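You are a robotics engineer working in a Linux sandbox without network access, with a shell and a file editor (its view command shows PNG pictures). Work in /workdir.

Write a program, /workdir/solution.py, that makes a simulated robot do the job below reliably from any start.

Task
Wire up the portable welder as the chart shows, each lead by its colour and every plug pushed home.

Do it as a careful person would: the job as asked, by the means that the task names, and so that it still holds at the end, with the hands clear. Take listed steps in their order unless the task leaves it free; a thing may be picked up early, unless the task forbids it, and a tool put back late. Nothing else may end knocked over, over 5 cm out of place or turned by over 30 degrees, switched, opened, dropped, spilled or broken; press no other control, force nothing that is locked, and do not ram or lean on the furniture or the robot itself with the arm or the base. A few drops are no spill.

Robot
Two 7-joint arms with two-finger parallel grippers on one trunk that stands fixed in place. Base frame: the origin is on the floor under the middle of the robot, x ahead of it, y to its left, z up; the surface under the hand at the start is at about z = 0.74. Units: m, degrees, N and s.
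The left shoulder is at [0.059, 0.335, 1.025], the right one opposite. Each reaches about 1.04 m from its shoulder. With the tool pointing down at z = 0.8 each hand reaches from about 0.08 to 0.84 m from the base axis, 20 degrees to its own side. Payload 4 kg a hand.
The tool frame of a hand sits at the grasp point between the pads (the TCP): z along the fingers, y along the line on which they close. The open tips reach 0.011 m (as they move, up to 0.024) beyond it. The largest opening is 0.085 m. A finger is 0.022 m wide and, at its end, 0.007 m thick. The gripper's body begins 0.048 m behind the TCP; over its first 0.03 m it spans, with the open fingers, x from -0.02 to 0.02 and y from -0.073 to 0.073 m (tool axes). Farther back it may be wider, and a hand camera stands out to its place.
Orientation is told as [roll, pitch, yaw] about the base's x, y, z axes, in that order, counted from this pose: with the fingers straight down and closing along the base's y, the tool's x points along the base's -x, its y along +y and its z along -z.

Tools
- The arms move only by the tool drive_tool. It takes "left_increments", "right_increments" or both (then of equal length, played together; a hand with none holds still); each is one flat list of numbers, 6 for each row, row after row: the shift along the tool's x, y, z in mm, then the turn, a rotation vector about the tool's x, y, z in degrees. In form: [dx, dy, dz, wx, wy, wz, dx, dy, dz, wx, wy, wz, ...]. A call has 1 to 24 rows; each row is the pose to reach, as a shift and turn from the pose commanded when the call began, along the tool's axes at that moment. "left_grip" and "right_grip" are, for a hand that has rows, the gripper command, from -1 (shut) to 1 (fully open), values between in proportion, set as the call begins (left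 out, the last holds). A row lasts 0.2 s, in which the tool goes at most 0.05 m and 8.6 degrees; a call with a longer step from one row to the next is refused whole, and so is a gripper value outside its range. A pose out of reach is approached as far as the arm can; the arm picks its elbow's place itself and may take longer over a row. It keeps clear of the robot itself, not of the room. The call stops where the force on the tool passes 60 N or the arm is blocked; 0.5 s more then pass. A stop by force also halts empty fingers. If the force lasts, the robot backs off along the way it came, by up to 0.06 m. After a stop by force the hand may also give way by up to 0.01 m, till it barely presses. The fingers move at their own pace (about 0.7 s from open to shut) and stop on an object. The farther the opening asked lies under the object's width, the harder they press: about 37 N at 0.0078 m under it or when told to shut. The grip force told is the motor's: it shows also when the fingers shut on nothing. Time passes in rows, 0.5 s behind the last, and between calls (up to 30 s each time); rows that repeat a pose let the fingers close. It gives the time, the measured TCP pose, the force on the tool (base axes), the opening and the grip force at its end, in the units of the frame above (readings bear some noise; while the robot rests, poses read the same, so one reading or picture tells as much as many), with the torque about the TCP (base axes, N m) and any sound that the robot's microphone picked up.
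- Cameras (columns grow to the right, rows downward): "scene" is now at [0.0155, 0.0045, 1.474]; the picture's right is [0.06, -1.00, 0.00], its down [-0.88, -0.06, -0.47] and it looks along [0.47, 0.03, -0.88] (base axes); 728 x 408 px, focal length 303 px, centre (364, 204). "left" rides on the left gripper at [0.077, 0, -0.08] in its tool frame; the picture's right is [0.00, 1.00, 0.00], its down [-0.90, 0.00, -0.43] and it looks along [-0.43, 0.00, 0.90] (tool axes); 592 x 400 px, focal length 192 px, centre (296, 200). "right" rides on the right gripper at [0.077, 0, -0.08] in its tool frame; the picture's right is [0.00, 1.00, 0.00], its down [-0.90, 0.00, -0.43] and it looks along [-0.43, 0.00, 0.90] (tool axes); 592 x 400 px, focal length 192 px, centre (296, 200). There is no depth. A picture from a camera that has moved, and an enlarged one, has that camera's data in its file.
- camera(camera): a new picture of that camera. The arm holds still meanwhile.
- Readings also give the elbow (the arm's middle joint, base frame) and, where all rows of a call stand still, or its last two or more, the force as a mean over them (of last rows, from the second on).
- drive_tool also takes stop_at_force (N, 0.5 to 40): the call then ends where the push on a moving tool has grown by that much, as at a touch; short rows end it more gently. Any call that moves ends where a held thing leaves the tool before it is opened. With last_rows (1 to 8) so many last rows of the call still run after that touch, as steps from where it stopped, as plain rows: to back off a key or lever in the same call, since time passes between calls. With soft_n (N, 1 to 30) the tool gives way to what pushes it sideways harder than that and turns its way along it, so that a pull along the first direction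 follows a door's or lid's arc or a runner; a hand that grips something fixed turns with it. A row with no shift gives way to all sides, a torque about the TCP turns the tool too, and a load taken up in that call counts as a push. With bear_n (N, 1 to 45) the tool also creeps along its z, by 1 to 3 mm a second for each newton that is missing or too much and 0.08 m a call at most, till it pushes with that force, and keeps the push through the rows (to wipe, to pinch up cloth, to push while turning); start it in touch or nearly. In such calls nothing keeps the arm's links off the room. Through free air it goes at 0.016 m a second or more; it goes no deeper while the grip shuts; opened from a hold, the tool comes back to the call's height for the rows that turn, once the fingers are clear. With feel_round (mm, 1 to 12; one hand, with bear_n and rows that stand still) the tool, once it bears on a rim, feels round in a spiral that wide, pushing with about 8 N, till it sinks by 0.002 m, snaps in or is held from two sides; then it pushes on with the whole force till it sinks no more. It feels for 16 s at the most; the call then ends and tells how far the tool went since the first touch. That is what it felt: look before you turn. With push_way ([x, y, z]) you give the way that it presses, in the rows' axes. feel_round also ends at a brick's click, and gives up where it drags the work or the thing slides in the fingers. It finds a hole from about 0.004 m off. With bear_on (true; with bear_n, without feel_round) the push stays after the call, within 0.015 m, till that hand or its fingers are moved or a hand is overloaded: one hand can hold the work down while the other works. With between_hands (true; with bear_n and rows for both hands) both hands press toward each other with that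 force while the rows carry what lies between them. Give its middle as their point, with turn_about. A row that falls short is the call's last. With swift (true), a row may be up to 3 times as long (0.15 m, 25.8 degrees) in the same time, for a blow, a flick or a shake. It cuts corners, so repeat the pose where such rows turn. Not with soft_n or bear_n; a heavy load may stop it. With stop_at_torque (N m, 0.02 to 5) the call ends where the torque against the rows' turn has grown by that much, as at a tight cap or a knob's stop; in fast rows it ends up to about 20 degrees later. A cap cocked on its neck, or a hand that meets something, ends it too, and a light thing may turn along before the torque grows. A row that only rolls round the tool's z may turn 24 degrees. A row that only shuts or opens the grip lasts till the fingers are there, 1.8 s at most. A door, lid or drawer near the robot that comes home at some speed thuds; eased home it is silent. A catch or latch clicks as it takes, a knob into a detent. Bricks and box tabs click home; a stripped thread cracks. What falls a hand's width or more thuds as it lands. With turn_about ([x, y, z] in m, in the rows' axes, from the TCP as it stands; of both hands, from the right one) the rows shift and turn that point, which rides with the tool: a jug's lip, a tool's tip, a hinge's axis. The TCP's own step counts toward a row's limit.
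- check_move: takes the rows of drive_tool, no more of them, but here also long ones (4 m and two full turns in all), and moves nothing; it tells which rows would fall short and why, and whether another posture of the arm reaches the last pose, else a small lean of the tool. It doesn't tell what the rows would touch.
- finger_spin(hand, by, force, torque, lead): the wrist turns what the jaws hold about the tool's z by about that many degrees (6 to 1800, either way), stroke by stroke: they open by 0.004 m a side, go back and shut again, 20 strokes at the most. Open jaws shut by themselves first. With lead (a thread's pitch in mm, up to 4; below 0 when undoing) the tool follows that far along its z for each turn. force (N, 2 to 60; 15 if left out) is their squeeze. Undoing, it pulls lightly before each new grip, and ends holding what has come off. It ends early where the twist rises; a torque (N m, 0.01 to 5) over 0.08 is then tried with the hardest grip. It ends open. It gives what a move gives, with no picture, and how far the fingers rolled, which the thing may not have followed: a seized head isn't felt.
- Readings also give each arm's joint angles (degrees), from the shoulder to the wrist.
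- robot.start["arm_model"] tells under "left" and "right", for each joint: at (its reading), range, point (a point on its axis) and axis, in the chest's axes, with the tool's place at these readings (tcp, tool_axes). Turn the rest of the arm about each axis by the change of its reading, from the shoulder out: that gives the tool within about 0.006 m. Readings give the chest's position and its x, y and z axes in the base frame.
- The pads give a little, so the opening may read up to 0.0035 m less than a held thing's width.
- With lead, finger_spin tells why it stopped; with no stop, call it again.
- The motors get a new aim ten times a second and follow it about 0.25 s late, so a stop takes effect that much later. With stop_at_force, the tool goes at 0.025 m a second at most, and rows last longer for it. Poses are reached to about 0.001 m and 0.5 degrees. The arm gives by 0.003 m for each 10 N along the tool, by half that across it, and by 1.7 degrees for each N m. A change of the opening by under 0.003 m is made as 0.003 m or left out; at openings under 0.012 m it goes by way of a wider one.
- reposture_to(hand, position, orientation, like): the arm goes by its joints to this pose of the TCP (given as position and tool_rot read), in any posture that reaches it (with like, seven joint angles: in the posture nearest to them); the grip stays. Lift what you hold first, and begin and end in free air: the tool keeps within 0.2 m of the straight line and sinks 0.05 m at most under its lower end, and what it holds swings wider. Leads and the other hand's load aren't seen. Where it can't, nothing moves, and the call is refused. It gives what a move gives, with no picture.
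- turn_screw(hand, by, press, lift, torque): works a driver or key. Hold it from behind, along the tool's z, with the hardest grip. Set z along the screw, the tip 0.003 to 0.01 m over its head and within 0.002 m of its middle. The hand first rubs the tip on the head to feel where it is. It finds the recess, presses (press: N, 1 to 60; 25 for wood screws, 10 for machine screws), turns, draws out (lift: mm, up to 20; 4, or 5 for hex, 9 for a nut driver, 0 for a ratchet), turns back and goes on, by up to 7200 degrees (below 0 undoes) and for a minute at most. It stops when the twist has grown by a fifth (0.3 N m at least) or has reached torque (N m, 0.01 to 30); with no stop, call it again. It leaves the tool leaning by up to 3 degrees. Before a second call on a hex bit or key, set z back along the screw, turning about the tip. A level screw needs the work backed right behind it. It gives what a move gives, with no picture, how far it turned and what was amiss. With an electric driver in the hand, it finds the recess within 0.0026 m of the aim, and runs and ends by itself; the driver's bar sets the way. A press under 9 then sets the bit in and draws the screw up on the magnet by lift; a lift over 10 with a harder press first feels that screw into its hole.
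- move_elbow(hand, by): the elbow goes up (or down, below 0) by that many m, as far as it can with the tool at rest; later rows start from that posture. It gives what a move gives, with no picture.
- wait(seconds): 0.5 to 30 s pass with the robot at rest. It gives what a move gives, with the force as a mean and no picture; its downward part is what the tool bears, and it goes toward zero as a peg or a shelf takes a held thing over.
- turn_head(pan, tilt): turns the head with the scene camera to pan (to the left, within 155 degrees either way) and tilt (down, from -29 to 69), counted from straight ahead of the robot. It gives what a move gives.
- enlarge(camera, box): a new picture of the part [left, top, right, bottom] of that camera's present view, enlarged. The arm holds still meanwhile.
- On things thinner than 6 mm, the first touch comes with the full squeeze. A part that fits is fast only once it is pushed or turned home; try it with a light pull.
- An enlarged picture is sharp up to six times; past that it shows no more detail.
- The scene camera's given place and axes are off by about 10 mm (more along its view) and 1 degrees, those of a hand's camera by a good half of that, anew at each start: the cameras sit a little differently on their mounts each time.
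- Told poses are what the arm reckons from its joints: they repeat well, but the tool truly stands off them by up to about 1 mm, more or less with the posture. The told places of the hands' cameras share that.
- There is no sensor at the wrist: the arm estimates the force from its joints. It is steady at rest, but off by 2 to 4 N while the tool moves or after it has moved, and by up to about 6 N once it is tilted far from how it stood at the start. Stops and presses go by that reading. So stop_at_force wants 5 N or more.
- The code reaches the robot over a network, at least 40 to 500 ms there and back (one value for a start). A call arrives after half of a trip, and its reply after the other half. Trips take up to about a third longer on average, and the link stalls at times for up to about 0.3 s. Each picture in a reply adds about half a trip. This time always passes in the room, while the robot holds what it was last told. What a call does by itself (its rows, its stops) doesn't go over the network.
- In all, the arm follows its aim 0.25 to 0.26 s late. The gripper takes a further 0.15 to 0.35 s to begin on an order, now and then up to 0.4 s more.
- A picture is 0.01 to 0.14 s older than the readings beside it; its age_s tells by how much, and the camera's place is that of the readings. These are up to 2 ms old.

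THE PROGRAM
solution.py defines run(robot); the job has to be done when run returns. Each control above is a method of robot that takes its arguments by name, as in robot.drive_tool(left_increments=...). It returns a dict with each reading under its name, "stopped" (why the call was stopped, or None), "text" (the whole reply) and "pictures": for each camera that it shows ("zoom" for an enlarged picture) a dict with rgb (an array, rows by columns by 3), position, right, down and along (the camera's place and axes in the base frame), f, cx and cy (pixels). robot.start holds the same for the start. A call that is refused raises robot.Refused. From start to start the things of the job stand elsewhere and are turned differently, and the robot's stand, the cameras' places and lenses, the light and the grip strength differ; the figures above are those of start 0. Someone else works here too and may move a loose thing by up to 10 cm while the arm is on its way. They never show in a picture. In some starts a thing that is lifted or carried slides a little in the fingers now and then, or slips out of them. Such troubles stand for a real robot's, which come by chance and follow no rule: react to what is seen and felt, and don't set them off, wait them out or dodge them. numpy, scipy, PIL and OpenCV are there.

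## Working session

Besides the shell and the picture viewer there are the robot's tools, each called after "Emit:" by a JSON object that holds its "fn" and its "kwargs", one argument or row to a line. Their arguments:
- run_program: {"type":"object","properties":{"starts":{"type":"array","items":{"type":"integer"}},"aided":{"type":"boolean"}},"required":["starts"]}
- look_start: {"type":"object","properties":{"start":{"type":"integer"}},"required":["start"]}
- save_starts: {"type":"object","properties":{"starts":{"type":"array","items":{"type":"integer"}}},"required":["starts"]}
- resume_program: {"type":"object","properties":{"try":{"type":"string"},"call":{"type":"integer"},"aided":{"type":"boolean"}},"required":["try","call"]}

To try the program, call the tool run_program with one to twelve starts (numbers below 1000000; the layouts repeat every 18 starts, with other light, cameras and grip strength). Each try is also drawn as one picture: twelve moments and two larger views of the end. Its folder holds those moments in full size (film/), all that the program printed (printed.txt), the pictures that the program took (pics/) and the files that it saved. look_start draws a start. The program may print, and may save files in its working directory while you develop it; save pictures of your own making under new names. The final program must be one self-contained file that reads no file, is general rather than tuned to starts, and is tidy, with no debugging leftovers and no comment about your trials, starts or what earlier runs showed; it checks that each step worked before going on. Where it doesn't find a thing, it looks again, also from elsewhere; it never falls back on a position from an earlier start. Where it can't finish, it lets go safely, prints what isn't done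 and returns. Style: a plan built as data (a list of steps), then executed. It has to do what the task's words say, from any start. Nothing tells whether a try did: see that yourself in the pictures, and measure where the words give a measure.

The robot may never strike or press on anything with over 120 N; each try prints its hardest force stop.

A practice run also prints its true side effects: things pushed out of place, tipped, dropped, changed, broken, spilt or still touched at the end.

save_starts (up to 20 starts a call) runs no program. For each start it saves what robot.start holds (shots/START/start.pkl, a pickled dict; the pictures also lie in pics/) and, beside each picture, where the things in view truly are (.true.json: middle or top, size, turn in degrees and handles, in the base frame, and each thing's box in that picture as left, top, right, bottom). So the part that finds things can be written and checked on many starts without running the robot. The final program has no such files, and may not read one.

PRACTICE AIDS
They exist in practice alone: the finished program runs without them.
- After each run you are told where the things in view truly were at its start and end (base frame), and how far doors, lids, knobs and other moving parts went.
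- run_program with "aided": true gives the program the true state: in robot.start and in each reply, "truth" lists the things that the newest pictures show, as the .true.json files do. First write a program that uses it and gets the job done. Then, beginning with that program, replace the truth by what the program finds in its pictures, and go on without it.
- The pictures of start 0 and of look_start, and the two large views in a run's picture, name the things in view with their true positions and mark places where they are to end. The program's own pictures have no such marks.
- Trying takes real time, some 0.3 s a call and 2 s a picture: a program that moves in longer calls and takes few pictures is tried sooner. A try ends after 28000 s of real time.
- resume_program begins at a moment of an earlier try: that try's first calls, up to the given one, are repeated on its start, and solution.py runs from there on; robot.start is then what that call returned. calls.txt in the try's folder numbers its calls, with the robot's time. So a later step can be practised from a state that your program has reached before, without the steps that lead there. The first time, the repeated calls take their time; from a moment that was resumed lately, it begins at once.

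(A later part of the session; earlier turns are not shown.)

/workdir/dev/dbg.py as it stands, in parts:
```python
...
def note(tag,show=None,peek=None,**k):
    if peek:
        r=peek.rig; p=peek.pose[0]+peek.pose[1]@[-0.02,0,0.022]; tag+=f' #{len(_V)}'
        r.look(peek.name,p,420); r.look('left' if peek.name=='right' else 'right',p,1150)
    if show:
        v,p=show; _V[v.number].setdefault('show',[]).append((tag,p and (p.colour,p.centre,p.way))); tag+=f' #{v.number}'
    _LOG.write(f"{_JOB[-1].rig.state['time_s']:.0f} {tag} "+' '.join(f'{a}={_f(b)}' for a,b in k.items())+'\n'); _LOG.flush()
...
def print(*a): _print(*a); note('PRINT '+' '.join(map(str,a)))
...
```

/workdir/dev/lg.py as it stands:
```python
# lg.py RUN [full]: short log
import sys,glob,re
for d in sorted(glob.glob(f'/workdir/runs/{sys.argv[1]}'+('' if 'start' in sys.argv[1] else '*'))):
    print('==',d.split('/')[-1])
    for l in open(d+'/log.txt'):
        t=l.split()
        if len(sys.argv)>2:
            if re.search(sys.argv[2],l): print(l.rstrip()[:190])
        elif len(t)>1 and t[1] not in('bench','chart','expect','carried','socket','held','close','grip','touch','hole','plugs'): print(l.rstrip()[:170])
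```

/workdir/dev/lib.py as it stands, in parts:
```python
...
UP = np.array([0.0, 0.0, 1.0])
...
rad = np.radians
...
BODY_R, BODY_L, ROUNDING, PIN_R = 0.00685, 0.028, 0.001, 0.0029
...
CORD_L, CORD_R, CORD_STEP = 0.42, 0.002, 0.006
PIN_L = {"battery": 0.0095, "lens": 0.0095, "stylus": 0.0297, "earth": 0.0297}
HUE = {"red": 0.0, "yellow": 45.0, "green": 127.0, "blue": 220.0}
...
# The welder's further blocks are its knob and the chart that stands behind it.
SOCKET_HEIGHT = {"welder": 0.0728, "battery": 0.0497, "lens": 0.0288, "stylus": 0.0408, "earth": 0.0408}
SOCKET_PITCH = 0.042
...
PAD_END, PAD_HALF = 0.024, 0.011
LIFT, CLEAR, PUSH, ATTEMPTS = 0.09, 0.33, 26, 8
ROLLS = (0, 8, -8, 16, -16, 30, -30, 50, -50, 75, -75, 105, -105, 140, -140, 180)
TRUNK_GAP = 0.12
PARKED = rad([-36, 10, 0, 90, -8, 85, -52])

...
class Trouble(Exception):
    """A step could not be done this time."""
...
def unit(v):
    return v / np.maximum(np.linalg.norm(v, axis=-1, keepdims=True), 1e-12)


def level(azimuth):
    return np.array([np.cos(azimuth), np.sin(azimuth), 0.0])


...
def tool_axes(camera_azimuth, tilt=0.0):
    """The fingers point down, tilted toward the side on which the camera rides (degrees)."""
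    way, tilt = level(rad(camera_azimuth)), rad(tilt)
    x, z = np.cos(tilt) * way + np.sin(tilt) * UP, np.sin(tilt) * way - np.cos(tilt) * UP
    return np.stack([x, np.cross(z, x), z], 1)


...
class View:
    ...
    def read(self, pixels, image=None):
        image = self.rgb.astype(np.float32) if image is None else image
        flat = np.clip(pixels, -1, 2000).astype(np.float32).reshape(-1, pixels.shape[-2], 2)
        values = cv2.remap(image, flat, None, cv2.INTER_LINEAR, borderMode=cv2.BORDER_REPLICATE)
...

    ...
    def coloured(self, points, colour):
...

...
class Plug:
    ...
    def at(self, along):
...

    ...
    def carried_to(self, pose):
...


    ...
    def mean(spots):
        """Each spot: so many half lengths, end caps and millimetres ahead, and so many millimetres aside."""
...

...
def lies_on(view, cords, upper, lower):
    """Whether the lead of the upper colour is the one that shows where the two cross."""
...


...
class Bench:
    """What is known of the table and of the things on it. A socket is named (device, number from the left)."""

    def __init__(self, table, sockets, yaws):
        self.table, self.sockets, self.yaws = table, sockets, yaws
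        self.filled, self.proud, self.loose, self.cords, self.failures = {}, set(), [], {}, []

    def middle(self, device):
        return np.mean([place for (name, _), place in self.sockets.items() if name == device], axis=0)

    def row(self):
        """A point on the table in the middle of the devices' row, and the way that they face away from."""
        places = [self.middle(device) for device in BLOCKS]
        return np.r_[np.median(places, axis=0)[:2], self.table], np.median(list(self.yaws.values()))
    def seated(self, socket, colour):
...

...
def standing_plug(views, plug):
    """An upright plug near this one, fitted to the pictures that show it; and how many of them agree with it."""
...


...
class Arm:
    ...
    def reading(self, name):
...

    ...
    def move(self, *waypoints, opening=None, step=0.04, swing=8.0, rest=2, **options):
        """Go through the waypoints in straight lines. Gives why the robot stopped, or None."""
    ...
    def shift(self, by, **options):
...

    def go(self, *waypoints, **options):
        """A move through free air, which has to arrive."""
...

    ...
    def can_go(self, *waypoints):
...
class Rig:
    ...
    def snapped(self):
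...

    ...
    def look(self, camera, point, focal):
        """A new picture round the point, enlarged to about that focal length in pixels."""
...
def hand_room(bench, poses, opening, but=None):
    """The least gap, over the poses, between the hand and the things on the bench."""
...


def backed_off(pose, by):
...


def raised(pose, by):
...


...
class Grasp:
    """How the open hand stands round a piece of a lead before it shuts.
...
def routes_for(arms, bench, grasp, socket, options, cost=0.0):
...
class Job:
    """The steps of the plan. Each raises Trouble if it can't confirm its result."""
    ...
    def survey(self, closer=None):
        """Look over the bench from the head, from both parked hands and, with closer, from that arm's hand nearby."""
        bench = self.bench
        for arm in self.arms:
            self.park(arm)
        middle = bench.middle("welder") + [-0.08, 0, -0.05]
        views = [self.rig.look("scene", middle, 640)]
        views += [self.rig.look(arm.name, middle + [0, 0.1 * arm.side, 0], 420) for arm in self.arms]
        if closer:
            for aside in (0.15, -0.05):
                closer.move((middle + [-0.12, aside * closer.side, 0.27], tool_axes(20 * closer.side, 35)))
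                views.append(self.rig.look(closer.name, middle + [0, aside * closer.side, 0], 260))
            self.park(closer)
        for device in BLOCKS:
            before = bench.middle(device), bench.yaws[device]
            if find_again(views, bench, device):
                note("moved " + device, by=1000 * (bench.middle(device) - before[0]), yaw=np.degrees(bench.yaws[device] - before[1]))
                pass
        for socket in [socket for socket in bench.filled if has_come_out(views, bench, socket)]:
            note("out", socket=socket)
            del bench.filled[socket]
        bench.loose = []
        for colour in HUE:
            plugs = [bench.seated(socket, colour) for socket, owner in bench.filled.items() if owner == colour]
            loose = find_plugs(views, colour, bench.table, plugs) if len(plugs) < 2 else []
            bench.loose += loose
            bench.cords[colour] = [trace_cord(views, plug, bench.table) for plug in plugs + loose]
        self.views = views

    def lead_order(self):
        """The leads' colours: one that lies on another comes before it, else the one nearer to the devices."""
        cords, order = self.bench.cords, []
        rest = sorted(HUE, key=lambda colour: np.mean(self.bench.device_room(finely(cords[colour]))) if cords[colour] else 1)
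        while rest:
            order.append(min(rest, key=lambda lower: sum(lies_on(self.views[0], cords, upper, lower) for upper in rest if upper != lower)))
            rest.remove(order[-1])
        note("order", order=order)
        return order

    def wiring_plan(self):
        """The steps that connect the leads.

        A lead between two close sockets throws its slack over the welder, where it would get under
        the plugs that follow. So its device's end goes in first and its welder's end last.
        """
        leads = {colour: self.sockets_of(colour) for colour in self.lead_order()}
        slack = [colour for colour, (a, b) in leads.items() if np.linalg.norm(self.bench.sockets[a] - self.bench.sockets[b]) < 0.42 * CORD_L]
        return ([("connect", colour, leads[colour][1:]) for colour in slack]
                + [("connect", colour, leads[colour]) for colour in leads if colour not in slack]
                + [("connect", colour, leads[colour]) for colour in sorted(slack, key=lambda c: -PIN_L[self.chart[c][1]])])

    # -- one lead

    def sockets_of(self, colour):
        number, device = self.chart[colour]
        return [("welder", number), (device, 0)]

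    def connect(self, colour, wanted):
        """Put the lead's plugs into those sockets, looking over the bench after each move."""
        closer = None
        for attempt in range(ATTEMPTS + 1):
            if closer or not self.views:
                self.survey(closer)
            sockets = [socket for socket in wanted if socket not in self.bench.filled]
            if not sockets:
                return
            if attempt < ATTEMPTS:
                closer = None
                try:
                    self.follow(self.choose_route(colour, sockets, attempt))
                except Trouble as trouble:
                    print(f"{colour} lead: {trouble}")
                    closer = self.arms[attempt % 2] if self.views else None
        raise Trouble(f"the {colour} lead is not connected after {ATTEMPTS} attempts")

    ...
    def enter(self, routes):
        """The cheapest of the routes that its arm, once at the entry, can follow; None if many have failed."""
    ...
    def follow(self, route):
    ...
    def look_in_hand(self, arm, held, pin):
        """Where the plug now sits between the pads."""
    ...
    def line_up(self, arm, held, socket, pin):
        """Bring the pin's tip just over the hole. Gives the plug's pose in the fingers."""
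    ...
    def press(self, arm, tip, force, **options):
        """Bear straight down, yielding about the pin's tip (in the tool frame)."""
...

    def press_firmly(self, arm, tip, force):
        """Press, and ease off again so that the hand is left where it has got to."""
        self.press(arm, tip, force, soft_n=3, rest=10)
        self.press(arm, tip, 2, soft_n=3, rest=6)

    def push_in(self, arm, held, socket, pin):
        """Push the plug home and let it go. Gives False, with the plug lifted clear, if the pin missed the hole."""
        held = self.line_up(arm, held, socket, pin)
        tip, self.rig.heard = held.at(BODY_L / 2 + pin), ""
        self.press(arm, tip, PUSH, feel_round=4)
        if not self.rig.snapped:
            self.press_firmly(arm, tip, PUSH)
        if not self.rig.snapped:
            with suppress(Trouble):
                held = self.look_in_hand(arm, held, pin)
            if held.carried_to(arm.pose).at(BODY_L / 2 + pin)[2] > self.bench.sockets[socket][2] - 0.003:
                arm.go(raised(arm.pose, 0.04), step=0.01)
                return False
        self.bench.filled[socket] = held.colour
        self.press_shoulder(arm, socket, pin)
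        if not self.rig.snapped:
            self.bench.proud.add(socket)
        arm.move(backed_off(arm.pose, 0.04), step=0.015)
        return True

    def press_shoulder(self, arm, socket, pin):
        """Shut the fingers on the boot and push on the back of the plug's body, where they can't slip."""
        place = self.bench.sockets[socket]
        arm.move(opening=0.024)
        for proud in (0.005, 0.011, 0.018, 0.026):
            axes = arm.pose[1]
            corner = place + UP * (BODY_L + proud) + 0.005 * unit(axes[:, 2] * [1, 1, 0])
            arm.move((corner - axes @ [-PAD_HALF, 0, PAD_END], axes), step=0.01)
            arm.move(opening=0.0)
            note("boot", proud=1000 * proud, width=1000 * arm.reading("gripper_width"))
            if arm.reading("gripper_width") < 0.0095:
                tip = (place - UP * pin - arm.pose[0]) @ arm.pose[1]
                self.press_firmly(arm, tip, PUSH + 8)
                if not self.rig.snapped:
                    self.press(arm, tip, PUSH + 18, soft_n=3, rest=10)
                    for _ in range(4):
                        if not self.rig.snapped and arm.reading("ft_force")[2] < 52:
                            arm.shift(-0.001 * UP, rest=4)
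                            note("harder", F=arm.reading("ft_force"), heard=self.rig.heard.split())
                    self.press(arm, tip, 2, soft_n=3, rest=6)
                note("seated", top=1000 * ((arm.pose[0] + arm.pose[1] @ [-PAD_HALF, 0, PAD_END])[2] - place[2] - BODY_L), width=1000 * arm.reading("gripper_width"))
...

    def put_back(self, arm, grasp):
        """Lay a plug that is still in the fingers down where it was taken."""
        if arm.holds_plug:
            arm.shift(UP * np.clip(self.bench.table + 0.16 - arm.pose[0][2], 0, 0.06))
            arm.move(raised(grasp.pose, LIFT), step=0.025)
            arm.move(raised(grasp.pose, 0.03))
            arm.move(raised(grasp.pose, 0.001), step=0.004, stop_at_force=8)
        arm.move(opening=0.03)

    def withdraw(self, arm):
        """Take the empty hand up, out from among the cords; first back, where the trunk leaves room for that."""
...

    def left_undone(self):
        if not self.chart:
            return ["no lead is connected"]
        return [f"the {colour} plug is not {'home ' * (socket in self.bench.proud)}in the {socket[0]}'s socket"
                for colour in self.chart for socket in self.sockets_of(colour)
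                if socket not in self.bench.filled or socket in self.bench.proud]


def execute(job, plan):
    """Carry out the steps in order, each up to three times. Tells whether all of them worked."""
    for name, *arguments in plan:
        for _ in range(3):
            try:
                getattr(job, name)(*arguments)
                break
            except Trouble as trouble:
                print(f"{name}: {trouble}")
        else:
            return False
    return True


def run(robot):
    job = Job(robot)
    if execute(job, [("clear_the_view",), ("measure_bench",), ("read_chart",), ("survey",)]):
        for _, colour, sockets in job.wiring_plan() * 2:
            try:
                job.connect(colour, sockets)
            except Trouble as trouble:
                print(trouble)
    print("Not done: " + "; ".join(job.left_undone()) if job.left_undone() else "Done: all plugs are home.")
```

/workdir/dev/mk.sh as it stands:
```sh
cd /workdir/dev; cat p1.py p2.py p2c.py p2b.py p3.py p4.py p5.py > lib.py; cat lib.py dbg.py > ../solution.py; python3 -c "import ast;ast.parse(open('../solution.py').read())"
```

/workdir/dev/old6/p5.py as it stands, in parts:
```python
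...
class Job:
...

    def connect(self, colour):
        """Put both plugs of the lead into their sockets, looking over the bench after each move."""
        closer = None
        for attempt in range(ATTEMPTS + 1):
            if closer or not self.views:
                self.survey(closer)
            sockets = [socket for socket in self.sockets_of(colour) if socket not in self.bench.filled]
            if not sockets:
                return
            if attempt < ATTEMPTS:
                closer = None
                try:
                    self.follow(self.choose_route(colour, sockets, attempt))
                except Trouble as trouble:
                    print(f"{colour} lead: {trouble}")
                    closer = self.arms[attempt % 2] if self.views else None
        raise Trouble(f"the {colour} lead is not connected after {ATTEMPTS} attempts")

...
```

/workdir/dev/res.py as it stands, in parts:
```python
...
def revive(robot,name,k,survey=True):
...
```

View /workdir/v/a.png

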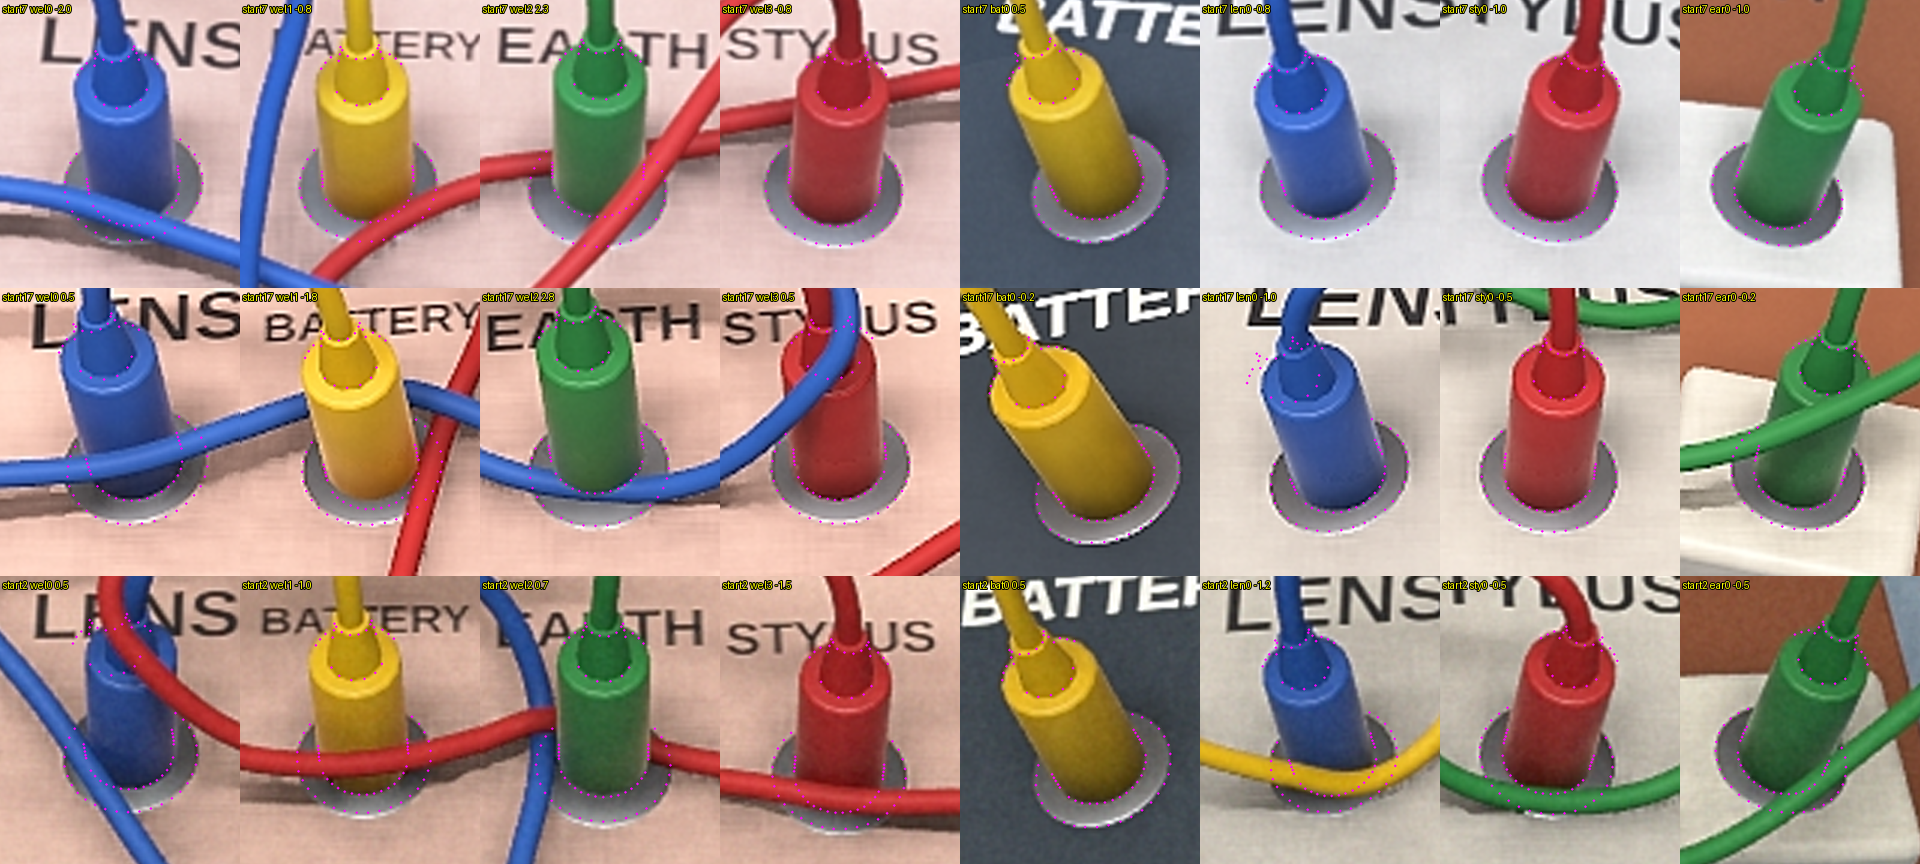

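```bash
cd /workdir/dev; python3 lg.py 031_start7 'seated|press|route|boot|harder' | tail -22; grep -n -i "snap" ../runs/031_start7/calls.log | cut -c1-60,150-260 | tail -5;  python3 lg.py 028_start2 'seated|press|route|boot' | sed -n '/^480/,/^552/p'; grep -i "snap" ../runs/028_start2/calls.log | cut -c1-40; echo; grep -i "snap" ../runs/028_start17/calls.log | cut -c1-40;  python3 lg.py 031_start11 'seated|press|route|boot|PRINT' | tail -50
```

```text
446 boot proud=5.0 width=7.1
449 press n=34 heard=['snap'] went=[-0.498 0.502 -2.4] F=[-1.3 -2.5 33] st=
451 press n=2 heard=['snap'] went=[-0.602 0.904 2.1] F=[3.6 -5.6 3.5] st=
451 seated top=4.5 width=7.1
473 route arm=left socket=('earth', 0) style=[70 0.000 0.030 0.000] s=0.000 at=[0.256 -0.103 0.748] gcost=0.320 cost=2.6 tried=1
502 press n=26 heard=['snap'] went=[-0.186 1.7 -35] F=[0.000 -2.0 1.0] st=: it sank and bears again, or is held from
507 boot proud=5.0 width=6.4
509 press n=34 heard=['snap'] went=[0.509 -0.100 -1.3] F=[-3.3 1.3 34] st=
511 press n=2 heard=['snap'] went=[-1.2 2.0 1.000] F=[2.2 -5.4 1.9] st=
511 seated top=4.7 width=6.4
533 route arm=left socket=('welder', 3) style=[78 0.000 0.030 0.000] s=0.000 at=[0.231 -0.027 0.748] gcost=0.000 cost=2.5 tried=1
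564 press n=26 heard=['snap'] went=[1.4 1.1 -36] F=[1.3 -3.5 4.2] st=: it sank and bears again, or is held from
569 boot proud=5.0 width=6.4
572 press n=34 heard=['snap'] went=[0.303 -0.704 -0.602] F=[-3.7 -1.2 34] st=
574 press n=2 heard=['snap'] went=[-0.603 1.3 0.599] F=[1.0 -3.8 2.0] st=
574 seated top=5.0 width=6.4
596 route arm=right socket=('welder', 0) style=[78 0.000 0.030 0.000] s=0.000 at=[0.308 0.163 0.748] gcost=0.000 cost=2.0 tried=1
623 press n=26 heard=['snap'] went=[0.494 0.010 -14.9] F=[1.5 -5.0 4.4] st=): it sank and bears again, or is held fro
628 boot proud=5.0 width=6.4
630 press n=34 heard=['snap'] went=[0.685 0.213 -1.1] F=[0.200 -7.3 33] st=
632 press n=2 heard=['snap'] went=[-0.386 -1.1 0.798] F=[3.8 -3.1 2.5] st=
632 seated top=4.0 width=6.4
101:365.2 press drive r n10 cmd=[0.0 0.0 0.0] got=[-0.5 -0.5 68 77 55 -144] snap 
125:439.6 press drive l n10 cmd=[0.0 0.0 0.0] got=[-0.1 0.5 83 64 88 -155] snap 
147:501.7 press drive l n2 cmd=[0.0 0.0 0.0] got=[-0.2 1.7 - 98 67 -155] snap stopped in row 2 (left hand): it sank and bears again, or is held from two sides; the comm
168:563.9 press drive l n2 cmd=[0.0 0.0 0.0] got=[1.4 1.1 -32 67 97 -150] snap stopped in row 2 (left hand): it sank and bears again, or is held from two sides; the comm
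188:623.2 press drive r n2 cmd=[0.0 0.0 0.0] got=[0.5 0.0 -192 87 88 -161] snap stopped in row 2 (right hand): it sank and bears again, or is held from two sides; the com
480 route arm=right socket=('welder', 2) style=[78 0.000 0.030 0.000] s=0.000 at=[0.364 -0.206 0.747] gcost=1.2 cost=4.1 tried=1
507 press n=26 heard=[] went=[-0.496 -0.490 -32] F=[2.8 1.3 -3.0] st=): it sank and bears again, or is held fro
510 press n=26 heard=[] went=[-0.108 0.208 -2.3] F=[1.0 2.8 25.1] st=
512 press n=2 heard=[] went=[0.505 -0.606 0.697] F=[4.8 2.4 3.3] st=
517 boot proud=5.0 width=8.1
520 press n=34 heard=[] went=[-0.308 0.709 -2.0] F=[-1.5 1.1 34] st=
522 press n=2 heard=[] went=[0.302 -0.004 0.999] F=[3.3 2.1 2.5] st=
524 press n=44 heard=[] went=[-0.913 0.715 -2.1] F=[-0.900 2.3 43] st=
526 press n=2 heard=[] went=[0.908 -0.711 1.7] F=[4.6 2.6 3.7] st=
526 seated top=1.1 width=8.1
552 route arm=right socket=('welder', 1) style=[78 0.000 0.030 0.000] s=0.000 at=[0.296 0.101 0.746] gcost=0.434 cost=2.6 tried=1
210.2 press drive r n2 cmd=[0.0 0.0 0.0]
266.3 press drive r n2 cmd=[0.0 0.0 0.0]
329.6 press drive r n2 cmd=[0.0 0.0 0.0]
385.3 press drive l n2 cmd=[0.0 0.0 0.0]
449.6 press drive l n2 cmd=[0.0 0.0 0.0]
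582.2 press drive r n2 cmd=[0.0 0.0 0.0]
645.6 press drive r n2 cmd=[0.0 0.0 0.0]

117.4 press drive r n2 cmd=[0.0 0.0 0.0]
173.1 press drive l n2 cmd=[0.0 0.0 0.0]
238.0 press drive r n2 cmd=[0.0 0.0 0.0]
294.0 press drive r n2 cmd=[0.0 0.0 0.0]
371.9 press drive r n10 cmd=[0.0 0.0 0.0
420.7 press drive r n2 cmd=[0.0 0.0 0.0]
480.7 press drive l n2 cmd=[0.0 0.0 0.0]
551.0 press drive r n10 cmd=[0.0 0.0 0.0
351 boot proud=5.0 width=7.2
354 press n=34 heard=['snap'] went=[0.008 0.101 -5.2] F=[-4.5 -0.100 33] st=
356 press n=2 heard=['snap'] went=[-0.207 0.200 0.591] F=[0.800 0.100 2.7] st=
356 seated top=0.355 width=7.2
378 route arm=right socket=None style=[70 -16.0 0.030 0.000] s=0.090 at=[0.393 0.053 0.797] gcost=4.0 cost=6.6 tried=1
384 PRINT green lead: it is not where it was seen
403 route arm=right socket=None style=[60 0.000 0.043 52] s=0.000 at=[0.413 0.092 0.747] gcost=3.4 cost=4.4 tried=1
437 route arm=left socket=('earth', 0) style=[78 0.000 0.030 0.000] s=0.000 at=[0.348 0.088 0.747] gcost=0.000 cost=3.7 tried=1
478 press n=26 heard=[] went=[2.3 1.7 -5.0] F=[-11.2 -5.4 7.3] st=
480 press n=26 heard=[] went=[0.407 -2.0 -0.500] F=[-7.5 -0.300 25.4] st=
482 press n=2 heard=[] went=[-3.1 1.9 0.993] F=[-4.1 0.400 3.8] st=
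499 PRINT green lead: the left hand did not get where it was sent: it fell short
514 route arm=right socket=None style=[60 0.000 0.034 -25.0] s=0.000 at=[0.369 0.047 0.747] gcost=1.2 cost=1.9 tried=1
541 PRINT the green lead is not connected after 8 attempts
552 route arm=right socket=('welder', 1) style=[78 0.000 0.022 0.000] s=0.000 at=[0.281 0.049 0.747] gcost=0.713 cost=2.9 tried=1
579 press n=26 heard=['snap'] went=[-0.005 0.695 -15.0] F=[-1.7 1.3 4.5] st=): it sank and bears again, or is held fro
584 boot proud=5.0 width=6.3
586 press n=34 heard=['snap'] went=[0.693 -0.104 -0.705] F=[-5.7 0.700 35] st=
588 press n=2 heard=['snap'] went=[-0.394 -0.795 0.305] F=[-0.300 2.4 2.1] st=
588 seated top=4.5 width=6.3
609 route arm=right socket=('battery', 0) style=[78 0.000 0.030 0.000] s=0.000 at=[0.263 0.049 0.747] gcost=0.000 cost=2.8 tried=1
634 press n=26 heard=['snap'] went=[-1.1 -0.009 -13.5] F=[0.000 2.7 1.2] st=): it sank and bears again, or is held fro
638 boot proud=5.0 width=6.3
641 press n=34 heard=['snap'] went=[0.384 2.0 -1.2] F=[-2.5 0.200 34] st=
643 press n=2 heard=['snap'] went=[-1.3 -2.3 0.800] F=[2.3 5.9 2.5] st=
643 seated top=4.6 width=6.3
664 route arm=left socket=('welder', 3) style=[78 0.000 0.022 0.000] s=0.000 at=[0.347 0.030 0.747] gcost=0.611 cost=2.3 tried=1
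694 press n=26 heard=['snap'] went=[-0.495 -0.696 -36] F=[-1.6 1.9 4.1] st=: it sank and bears again, or is held from
698 boot proud=5.0 width=6.3
701 press n=34 heard=['snap'] went=[0.609 -0.809 -1.1] F=[-4.9 3.1 34] st=
703 press n=2 heard=['snap'] went=[-1.3 1.5 0.202] F=[-0.600 -1.1 4.1] st=
703 seated top=4.6 width=6.3
722 route arm=right socket=('welder', 0) style=[78 0.000 0.030 0.000] s=0.000 at=[0.329 -0.017 0.747] gcost=0.000 cost=1.8 tried=1
746 press n=26 heard=['snap'] went=[-0.407 0.295 -14.6] F=[-2.3 4.1 3.2] st=): it sank and bears again, or is held fro
751 boot proud=5.0 width=6.3
753 press n=34 heard=['snap'] went=[0.592 0.296 -0.905] F=[-4.0 2.2 34] st=
755 press n=2 heard=['snap'] went=[-0.093 -0.694 0.704] F=[1.0 4.2 1.7] st=
755 seated top=4.8 width=6.3
776 route arm=right socket=None style=[45 0.000 0.034 25.0] s=0.000 at=[0.428 0.039 0.779] gcost=3.0 cost=5.1 tried=1
813 route arm=left socket=None style=[45 0.000 0.033 52] s=0.210 at=[0.458 -0.084 0.797] gcost=13.3 cost=18.0 tried=1
846 PRINT green lead: no way found to take a plug
875 route arm=left socket=None style=[50 0.000 0.030 0.000] s=0.078 at=[0.379 0.099 0.812] gcost=4.0 cost=6.4 tried=1
880 PRINT green lead: it is not where it was seen
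892 PRINT green lead: no way found to take a plug
907 PRINT green lead: no way found to take a plug
926 PRINT green lead: no way found to take a plug
956 route arm=left socket=None style=[70 50 0.030 0.000] s=0.102 at=[0.371 0.087 0.845] gcost=4.3 cost=7.7 tried=1
962 PRINT green lead: it is not where it was seen
974 PRINT the green lead is not connected after 8 attempts
974 PRINT Not done: the green plug is not in the earth's socket
```

```bash
cd /workdir/dev; mkdir -p old7; cp p*.py old7/; python3 - <<'E'
import re
def sub(f,a,b):
    s=open(f).read(); assert s.count(a)==1,(f,a,s.count(a)); open(f,'w').write(s.replace(a,b))
def cut(f,a,b,new):
    s=open(f).read(); i=s.index(a); j=s.index(b,i) if b else len(s); open(f,'w').write(s[:i]+new+s[j:])
sub('p1.py','"battery": 0.0497','"battery": 0.0506')
sub('p2b.py','''        self.filled, self.proud, self.loose, self.cords, self.failures = {}, set(), [], {}, []
''','''        self.filled, self.loose, self.cords, self.failures = {}, [], {}, []
        self.doubtful, self.unheard = set(), set()
''')
sub('p2b.py','''    """What is known of the table and of the things on it. A socket is named (device, number from the left)."""
''','''    """What is known of the table and of the things on it. A socket is named (device, number from the left).

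    Of the filled sockets, the plugs in the doubtful ones may not be home, and those in the unheard ones have not snapped.
    """
''')
open('p2b.py','a').write('''

def stands_proud(views, bench, socket):
    plug, agreeing = standing_plug(views, bench.seated(socket, bench.filled[socket]))
    return agreeing > 1 and plug.at(BODY_L / 2)[2] > bench.table + SOCKET_HEIGHT[socket[0]] + 0.0022


def caught_cord(views, place):
    """For each of the BEARINGS, from 0 to 1, how clearly a cord runs past the pin on that side of the socket."""
    out, along = np.array([level(bearing) for bearing in BEARINGS]), np.array([[-1], [1]]) * np.linspace(0.008, 0.017, 5)
    scores = []
    for bend in (-20, 0, 20):
        points = (place + UP * CORD_R + out[:, None, None] * (PIN_R + CORD_R + bend * along[..., None] ** 2)
                  + np.cross(UP, out)[:, None, None] * along[..., None])
        for colour in HUE:
            seen = np.sort([view.coloured(points, colour) for view in views], axis=0)[-3:].mean((0, 3))
            scores.append(np.sqrt(seen.prod(1)))
    return np.max(scores, axis=0)
''')
sub('p1.py','TRUNK_GAP = 0.12\n','BEARINGS = rad(np.arange(0, 360, 15))\nTRUNK_GAP = 0.12\n')
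open('p4.py','a').write('''

def sweeping_routes(arms, bench, socket, costs):
    """The routes on which the fingers come down astride a standing plug and slide past it toward one of the BEARINGS."""
    plug, routes = bench.seated(socket, bench.filled[socket]), []
    for k, turned in product(np.argsort(costs), (0, 180)):
        axes, middle = tool_axes(np.degrees(BEARINGS[k]) + turned), bench.sockets[socket] + UP * PAD_END
        start, end = ((middle + (edge - PAD_HALF) * level(BEARINGS[k]), axes) for edge in (-0.009, 0.015))
        poses = [end, raised(end, 0.02), (middle + UP * BODY_L, axes)]
        if len(routes) < 40 and hand_room(bench, [raised(pose, 0.005) for pose in [start] + poses], 0.02) > 0:
            routes += routes_for(arms, bench, Grasp(plug, plug, (), start, 0.02, True, costs[k]), socket, [(0.0, poses)])
    return routes
''')
sub('p5.py','''            del bench.filled[socket]
''','''            del bench.filled[socket]
        for socket in bench.filled:
            if stands_proud(views, bench, socket):
                note("stands proud", socket=socket)
                bench.doubtful.add(socket)
''')
cut('p5.py','    def lead_order(self):','    # -- one lead','''    def lead_order(self):
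        """The leads' colours: one that lies on another comes before it, else the one that will have less slack.

        Slack falls in loops over the welder, where it would get under the plugs that follow.
        """
        cords, order = self.bench.cords, []
        rest = sorted(HUE, key=lambda colour: -np.linalg.norm(np.subtract(*map(self.bench.sockets.get, self.sockets_of(colour)))))
        while rest:
            order.append(min(rest, key=lambda lower: sum(lies_on(self.views[0], cords, upper, lower) for upper in rest if upper != lower)))
            rest.remove(order[-1])
        note("order", order=order)
        return order

''')
sub('p5.py','''    def connect(self, colour, wanted):
        """Put the lead's plugs into those sockets, looking over the bench after each move."""''','''    def connect(self, colour):
        """Put both plugs of the lead into their sockets, looking over the bench after each move."""''')
sub('p5.py','for socket in wanted if','for socket in self.sockets_of(colour) if')
cut('p5.py','    def push_in(self','    def put_back(','''    def push_in(self, arm, held, socket, pin):
        """Push the plug home and let it go. Gives False, with the plug lifted clear, if the pin missed the hole."""
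        held = self.line_up(arm, held, socket, pin)
        tip, self.rig.heard = held.at(BODY_L / 2 + pin), ""
        self.press(arm, tip, PUSH, feel_round=4)
        at_once = self.rig.snapped
        if not at_once:
            self.press_firmly(arm, tip, PUSH)
        if not self.rig.snapped:
            with suppress(Trouble):
                held = self.look_in_hand(arm, held, pin)
            if held.carried_to(arm.pose).at(BODY_L / 2 + pin)[2] > self.bench.sockets[socket][2] - 0.003:
                arm.go(raised(arm.pose, 0.04), step=0.01)
                return False
        self.bench.filled[socket] = held.colour
        self.bench.unheard.add(socket)
        axes = arm.pose[1]
        self.press_shoulder(arm, socket, [-PAD_HALF, 0, PAD_END] - 0.005 * unit(axes[:, 2] * [1, 1, 0]) @ axes, PUSH + 8)
        if not at_once:
            self.bench.doubtful.add(socket)
        arm.move(backed_off(arm.pose, 0.04), step=0.015)
        return True

    def press_shoulder(self, arm, socket, spot, force):
        """Shut the pads on the boot, at that spot of the tool frame, and push on the back of the plug's body.

        The plug is home if it has snapped and does not spring back.
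        """
        bench, place, sprang = self.bench, self.bench.sockets[socket], np.inf
        arm.move(opening=0.024)
        for proud in (0.005, 0.011, 0.018, 0.026):
            axes = arm.pose[1]
            arm.move((place + UP * (BODY_L + proud) - axes @ spot, axes), step=0.01)
            arm.move(opening=0.0)
            note("boot", proud=1000 * proud, width=1000 * arm.reading("gripper_width"))
            if arm.reading("gripper_width") < 0.0095:
                sprang = self.press_firmly(arm, (place - UP * PIN_L[self.chart[bench.filled[socket]][1]] - arm.pose[0]) @ arm.pose[1], force)
                note("seated", top=1000 * ((arm.pose[0] + arm.pose[1] @ spot)[2] - place[2] - BODY_L), sprang=1000 * sprang, width=1000 * arm.reading("gripper_width"))
            arm.move(opening=0.024)
            if np.isfinite(sprang):
                break
        if self.rig.snapped:
            bench.unheard.discard(socket)
        (bench.doubtful.add if socket in bench.unheard or sprang > 0.0015 else bench.doubtful.discard)(socket)

    # -- making sure

    def make_fast(self, socket):
        """If the plug may not be home, sweep away any cord caught under it and press it down from above."""
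        swept = np.zeros(len(BEARINGS))
        for attempt in range(4):
            if not self.views:
                self.survey()
            if socket not in self.bench.filled or socket not in self.bench.doubtful:
                return
            if attempt < 3:
                route = self.enter(sweeping_routes(self.arms, self.bench, socket, 10 * (swept - self.look_for_cord(socket))))
                if not route:
                    break
                way = route.carrying[0][0] - route.grasp.pose[0]
                swept += 0.5 * np.maximum(np.cos(BEARINGS - np.arctan2(way[1], way[0])), 0)
                self.sweep_and_press(route, PUSH + 8 + 5 * attempt)
        raise Trouble(f"the plug in the {socket[0]}'s socket does not stay down")

    def look_for_cord(self, socket):
        """For each of the BEARINGS, how clearly close pictures show a cord under that side of the plug."""
        place = self.bench.sockets[socket]
        views, self.views = [self.rig.look(camera, place, 2000) for camera in self.rig.mounts], []
        arm = self.rig.arms["left" if place[1] > 0 else "right"]
        for pose in ((place + [-0.10, 0.05 * arm.side, 0.24], tool_axes(0)), (place + [-0.03, 0.0, 0.22], tool_axes(0))):
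            if arm.can_go(pose):
                arm.move(pose)
                views.append(self.rig.look(arm.name, place, 1100))
        scores = caught_cord(views, place)
        note("cord", best=np.degrees(BEARINGS[scores.argmax()]), scores=scores.round(1), show=(views[-1], None))
        return scores

    def sweep_and_press(self, route, force):
        arm, start, self.rig.heard = route.arm, route.grasp.pose, ""
        try:
            arm.go(raised(start, 0.08), opening=route.grasp.opening)
            arm.move(start, step=0.005, stop_at_force=14)
            note("down", short=1000 * (arm.pose[0] - start[0]), F=arm.reading("ft_force"))
            arm.move(route.carrying[0], step=0.003, stop_at_force=14)
            note("swept", short=1000 * (arm.pose[0] - route.carrying[0][0]), F=arm.reading("ft_force"), peek=arm)
            arm.shift(0.02 * UP, step=0.01)
            self.press_shoulder(arm, route.socket, np.array([0, 0, PAD_END]), force)
        finally:
            self.withdraw(arm)

    # -- letting go

''')
sub('p5.py','''        """Press, and ease off again so that the hand is left where it has got to."""
        self.press(arm, tip, force, soft_n=3, rest=10)
        self.press(arm, tip, 2, soft_n=3, rest=6)
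''','''        """Press, and ease off again so that the hand is left where it has got to. Gives how far it sprang back."""
        self.press(arm, tip, force, soft_n=3, rest=10)
        lowest = arm.pose[0][2]
        self.press(arm, tip, 2, soft_n=3, rest=6)
        return arm.pose[0][2] - lowest
''')
cut('p5.py','    def left_undone(self):',None,'''    def left_undone(self):
        if not self.chart:
            return ["no lead is connected"]
        return [f"the {colour} plug {'may not be home' if socket in self.bench.filled else 'is not'} in the {socket[0]}'s socket"
                for colour in self.chart for socket in self.sockets_of(colour)
                if socket not in self.bench.filled or socket in self.bench.doubtful]


# ---------------------------------------------------------------- the plan

PREPARATION = [("clear_the_view",), ("measure_bench",), ("read_chart",), ("survey",)]


def wiring_plan(job):
    order = job.lead_order()
    return [("connect", colour) for colour in order] + [("make_fast", socket) for colour in order for socket in job.sockets_of(colour)]


def perform(job, step, tries=1):
    """Carry out one step: the name of a method of the job, and its arguments. Tells whether it worked."""
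    for _ in range(tries):
        try:
            getattr(job, step[0])(*step[1:])
            return True
        except Trouble as trouble:
            print(f"{step[0]}: {trouble}")
    return False


def run(robot):
    job = Job(robot)
    if all(perform(job, step, tries=3) for step in PREPARATION):
        plan = wiring_plan(job)
        for _ in range(2):
            if job.left_undone():
                for step in plan:
                    perform(job, step)
    for arm in job.arms:
        perform(job, ("park", arm))
    print("Not done: " + "; ".join(job.left_undone()) if job.left_undone() else "Done: all plugs are home.")
''')
E
sh mk.sh; cat > x7.py <<'E'
def _run(robot):
    t=robot.start['time_s']
    name,_,ss=min([('028_start17',574,(1,2)),('031_start7',647,(2,)),('028_start2',668,(2,))],key=lambda a:abs(a[1]-t))
    job=revive(robot,name,-1)
    for s in ss:
        job.bench.doubtful.add(('welder',s))
        perform(job,('make_fast',('welder',s)))
    print(job.left_undone())
E
cat lib.py dbg.py res.py x7.py > ../solution.py
```

```text
(no output)
```

Emit:
{"fn": "resume_program", "kwargs": {
  "try": "028_start17",
  "call": 316
}}

```text
start 17: the program ran to its end; ended at 659 s after 65 calls; force stops 0; side effects: none; picture: runs/038_start17/film.png
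truly, at the start (base frame, m): yellow lead middle [0.294, 0.28, 0.743]; yellow plug middle [0.256, 0.169, 0.747], turned 162.0 degrees; yellow plug middle [0.293, 0.153, 0.747], turned 167.0 degrees; blue lead middle [0.363, -0.104, 0.743]; blue plug middle [0.343, 0.019, 0.747], turned -173.0 degrees; blue plug middle [0.383, 0.019, 0.747], turned -135.0 degrees; red lead middle [0.342, 0.369, 0.743]; red plug middle [0.335, 0.235, 0.747], turned -165.0 degrees; red plug middle [0.374, 0.239, 0.747], turned -7.0 degrees; green lead middle [0.295, -0.14, 0.743]; green plug middle [0.267, -0.009, 0.747], turned -10.0 degrees; green plug middle [0.307, -0.006, 0.747], turned -6.0 degrees; stylus stand middle [0.479, -0.042, 0.797], turned -86.0 degrees; portable welder middle [0.487, 0.118, 0.776], turned -85.0 degrees; battery pack middle [0.46, 0.381, 0.765], turned -75.0 degrees; earth block middle [0.515, -0.152, 0.76], turned -102.0 degrees
truly, at the end (base frame, m): yellow lead middle [0.471, 0.277, 0.838]; yellow plug middle [0.431, 0.374, 0.804], turned -9.0 degrees; yellow plug middle [0.463, 0.137, 0.826], turned 13.0 degrees; blue lead middle [0.468, 0.147, 0.852]; blue plug middle [0.44, 0.271, 0.783], turned -140.0 degrees; blue plug middle [0.461, 0.178, 0.827], turned 179.0 degrees; red lead middle [0.454, 0.067, 0.832]; red plug middle [0.449, -0.044, 0.784], turned -18.0 degrees; red plug middle [0.471, 0.053, 0.816], turned -18.0 degrees; green lead middle [0.484, -0.043, 0.828]; green plug middle [0.467, 0.095, 0.816], turned -112.0 degrees; green plug middle [0.485, -0.145, 0.784], turned 169.0 degrees; pink mailer left outer wall middle [0.36, -0.462, 0.741], turned to -0.0 degrees (shut 90.0, open 0.0); pink mailer left wall top middle [0.36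, -0.43, 0.741], turned to 0.0 degrees (shut 90.0, open 0.0); pink mailer middle [0.36, -0.58, 0.741], turned -90.0 degrees; pink mailer left front ear middle [0.278, -0.471, 0.741], turned to -0.0 degrees (shut 90.0, open 0.0)
truly, parts that move: pink mailer left outer wall turns from 90 (shut) to 0 (open) degrees: -0 at the start, -0 to -0 on the way, -0 at the end; pink mailer left wall top turns from 90 (shut) to 0 (open) degrees: 0 at the start, 0 to 0 on the way, 0 at the end; pink mailer left front ear turns from 90 (shut) to 0 (open) degrees: -0 at the start, -0 to -0 on the way, -0 at the end
[]
```

Emit:
{"fn": "resume_program", "kwargs": {
  "try": "028_start2",
  "call": 344
}}

```text
start 2: the program ran to its end; ended at 716 s after 36 calls; force stops 0; side effects: none; picture: runs/039_start2/film.png
truly, at the start (base frame, m): yellow lead middle [0.251, 0.217, 0.743]; yellow plug middle [0.258, 0.093, 0.747], turned -157.0 degrees; yellow plug middle [0.297, 0.101, 0.747], turned -155.0 degrees; blue lead middle [0.37, -0.162, 0.743]; blue plug middle [0.348, -0.041, 0.747], turned -172.0 degrees; blue plug middle [0.388, -0.038, 0.747], turned -164.0 degrees; red lead middle [0.355, 0.211, 0.743]; red plug middle [0.335, 0.078, 0.747], turned -170.0 degrees; red plug middle [0.375, 0.078, 0.747], turned -13.0 degrees; green lead middle [0.277, -0.223, 0.743]; green plug middle [0.257, -0.09, 0.747], turned -14.0 degrees; green plug middle [0.297, -0.09, 0.747], turned -9.0 degrees; battery pack middle [0.456, 0.289, 0.765], turned -85.0 degrees; lens stand middle [0.508, 0.186, 0.795], turned -87.0 degrees; stylus stand middle [0.457, -0.148, 0.797], turned -94.0 degrees; portable welder middle [0.474, 0.02, 0.776], turned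 -90.0 degrees
truly, at the end (base frame, m): yellow lead middle [0.467, 0.17, 0.83]; yellow plug middle [0.426, 0.286, 0.804], turned -32.0 degrees; yellow plug middle [0.453, 0.041, 0.827], turned -21.0 degrees; blue lead middle [0.452, 0.073, 0.83]; blue plug middle [0.477, 0.183, 0.782], turned -139.0 degrees; blue plug middle [0.452, 0.081, 0.827], turned 168.0 degrees; red lead middle [0.452, -0.017, 0.851]; red plug middle [0.427, -0.146, 0.784], turned -20.0 degrees; red plug middle [0.452, -0.043, 0.816], turned -27.0 degrees; green lead middle [0.445, -0.143, 0.827]; green plug middle [0.452, -0.001, 0.816], turned -156.0 degrees; green plug middle [0.468, -0.243, 0.784], turned 170.0 degrees; purple cloth middle [0.409, 0.519, 0.753], its own corners [[0.283, 0.609, 0.746], [0.282, 0.423, 0.748], [0.554, 0.449, 0.746], [0.547, 0.606, 0.746]], 64% lying open; pink mailer left inner wall middle [0.36, -0.498, 0.741], turned to 0.0 degrees (shut 90.0, open 0.0); wooden tray middle [0.41, 0.515, 0.749], turned -90.0 degrees; pink mailer left wall top middle [0.36, -0.53, 0.741], turned to 0.0 degrees (shut 90.0, open 0.0)
truly, parts that move: pink mailer left inner wall turns from 90 (shut) to 0 (open) degrees: 0 at the start, 0 to 0 on the way, 0 at the end; pink mailer left wall top turns from 90 (shut) to 0 (open) degrees: 0 at the start, 0 to 0 on the way, 0 at the end
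[]
```

Emit:
{"fn": "resume_program", "kwargs": {
  "try": "031_start7",
  "call": 326
}}

```text
start 7: the program ran to its end; ended at 693 s after 35 calls; force stops 0; side effects: none; picture: runs/040_start7/film.png
truly, at the start (base frame, m): yellow lead middle [0.337, 0.304, 0.743]; yellow plug middle [0.282, 0.192, 0.747], turned -25.0 degrees; yellow plug middle [0.32, 0.181, 0.747], turned 169.0 degrees; blue lead middle [0.347, -0.136, 0.743]; blue plug middle [0.344, -0.011, 0.747], turned -176.0 degrees; blue plug middle [0.383, -0.019, 0.747], turned -159.0 degrees; red lead middle [0.338, 0.203, 0.745]; red plug middle [0.342, 0.072, 0.747], turned -160.0 degrees; red plug middle [0.382, 0.078, 0.747], turned 6.0 degrees; green lead middle [0.318, -0.21, 0.744]; green plug middle [0.248, -0.096, 0.747], turned -153.0 degrees; green plug middle [0.274, -0.084, 0.747], turned -164.0 degrees; lens stand middle [0.457, 0.175, 0.795], turned -87.0 degrees; portable welder middle [0.477, 0.021, 0.776], turned -92.0 degrees; battery pack middle [0.524, 0.281, 0.765], turned -95.0 degrees; stylus stand middle [0.471, -0.132, 0.797], turned -98.0 degrees
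truly, at the end (base frame, m): yellow lead middle [0.489, 0.17, 0.829]; yellow plug middle [0.494, 0.283, 0.804], turned -40.0 degrees; yellow plug middle [0.456, 0.043, 0.826], turned -14.0 degrees; blue lead middle [0.435, 0.078, 0.83]; blue plug middle [0.456, 0.085, 0.826], turned -136.0 degrees; blue plug middle [0.425, 0.173, 0.782], turned -141.0 degrees; red lead middle [0.437, -0.029, 0.829]; red plug middle [0.453, -0.041, 0.816], turned 49.0 degrees; red plug middle [0.442, -0.128, 0.784], turned 22.0 degrees; green lead middle [0.513, -0.104, 0.819]; green plug middle [0.499, -0.239, 0.784], turned -159.0 degrees; green plug middle [0.454, 0.001, 0.816], turned -146.0 degrees; purple cloth middle [0.409, 0.519, 0.753], its own corners [[0.283, 0.609, 0.746], [0.282, 0.423, 0.748], [0.553, 0.45, 0.746], [0.546, 0.606, 0.746]], 64% lying open; pink mailer left inner wall middle [0.36, -0.498, 0.741], turned to 0.0 degrees (shut 90.0, open 0.0); pink mailer left wall top middle [0.36, -0.53, 0.741], turned to 0.0 degrees (shut 90.0, open 0.0); wooden tray middle [0.41, 0.515, 0.749], turned -90.0 degrees
truly, parts that move: pink mailer left inner wall turns from 90 (shut) to 0 (open) degrees: 0 at the start, 0 to 0 on the way, 0 at the end; pink mailer left wall top turns from 90 (shut) to 0 (open) degrees: 0 at the start, 0 to 0 on the way, 0 at the end
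[]
```

```bash
cd /workdir/dev; for r in 038 039 040; do cat ../runs/${r}_*/log.txt | sed 's/00 / /g;s/00]/]/g' | cut -c1-220; done
```

```text
573 moved welder by=[-1.1 -0.559 0.0] yaw=-1.000
581 cord #7 best=15.0 scores=[0.7 0.9 0.7 0.4 0.2 0.3 0.3 0.3 0.3 0.3 0.3 0.3 0.3 0.3 0.3 0.3 0.2 0.6 0.3 0.3 0.3 0.3 0.4 0.5]
585 route arm=left socket=('welder', 1) style=[] s=0.0 at=[0.463 0.139 0.827] gcost=-9.3 cost=-9.3 tried=1
592 down short=[-0.256 -0.630 0.828] F=[-0.6 2.1 -0.2]
594 swept #8 short=[-3.3 -2.9 -0.078] F=[-8.1 -0.6 0.7]
601 boot proud=5.0 width=6.5
603 press n=34 heard=[] went=[-0.190 -0.804 -2.0] F=[-2.9 2.4 32] st=
605 press n=2 heard=[] went=[-1.1 0.899 0.199] F=[1.4 -0.8 2.4] st=
605 seated top=3.6 sprang=0.199 width=6.7
616 moved earth by=[1.1 -1.7 0.0] yaw=-1.000
616 stands proud socket=('welder', 2)
624 cord #17 best=345 scores=[0.4 0.3 0.3 0.3 0.2 0.1 0.2 0.2 0.3 0.3 0.3 0.3 0.2 0.2 0.2 0.2 0.2 0.2 0.2 0.3 0.2 0.2 0.3 0.4]
628 route arm=left socket=('welder', 2) style=[] s=0.0 at=[0.466 0.095 0.828] gcost=-4.1 cost=-4.1 tried=1
634 down short=[-0.210 -0.027 0.357] F=[-0.2 1.8 -0.3]
637 swept #18 short=[-11.4 3.3 1.1] F=[0.3 1.9 -0.9]
643 boot proud=5.0 width=6.5
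645 press n=34 heard=['snap'] went=[0.010 -0.603 -2.8] F=[0.2 3.8 33] st=
647 press n=2 heard=['snap'] went=[-0.203 0.802 -0.001] F=[1.9 0.6 3.0] st=
647 seated top=2.2 sprang=-0.001 width=6.5
658 moved lens by=[0.411 -2.3 0.0] yaw=1.000
658 PRINT [] 
669 stands proud socket=('welder', 2)
677 cord #7 best=345 scores=[0.5 0.4 0.3 0.3 0.3 0.1 0.3 0.3 0.2 0.3 0.3 0.3 0.3 0.2 0.0 0.1 0.1 0.2 0.2 0.3 0.3 0.2 0.6 0.8]
685 route arm=left socket=('welder', 2) style=[] s=0.0 at=[0.451 -0.001 0.828] gcost=-8.2 cost=-8.2 tried=1
691 down short=[-0.116 -0.864 0.981] F=[-0.4 -1.4 0.8]
694 swept #8 short=[-2.3 -0.137 0.877] F=[-6.0 1.1 3.9]
7 boot proud=5.0 width=6.8
703 press n=34 heard=['snap'] went=[0.605 -0.201 -3.6] F=[-1.7 0.1 32] st=
705 press n=2 heard=['snap'] went=[-0.401 1.1 0.303] F=[2.5 -3.7 2.8] st=
705 seated top=2.2 sprang=0.303 width=6.8
715 PRINT [] 
648 stands proud socket=('welder', 2)
657 cord #7 best=15.0 scores=[0.8 0.8 0.4 0.2 0.1 0.1 0.2 0.2 0.3 0.2 0.0 0.2 0.3 0.1 0.0 0.3 0.4 0.3 0.2 0.0 0.1 0.2 0.3 0.5]
660 route arm=left socket=('welder', 2) style=[] s=0.0 at=[0.453 0.0 0.828] gcost=-7.7 cost=-7.7 tried=1
667 down short=[-0.059 1.0 2.6] F=[-2.6 1.6 7.7]
670 swept #8 short=[-1.7 -2.4 -1.2] F=[-3.2 -1.6 5.6]
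676 boot proud=5.0 width=7.1
679 press n=34 heard=[] went=[1.0 -0.506 -3.9] F=[-2.3 0.7 35] st=
681 press n=2 heard=[] went=[-0.599 1.2 0.2] F=[1.9 -3.6 2.1] st=
681 seated top=1.1 sprang=0.2 width=7.1
692 PRINT [] 
```

```bash
cd /workdir/dev; sh mk.sh
```

```text
(no output)
```

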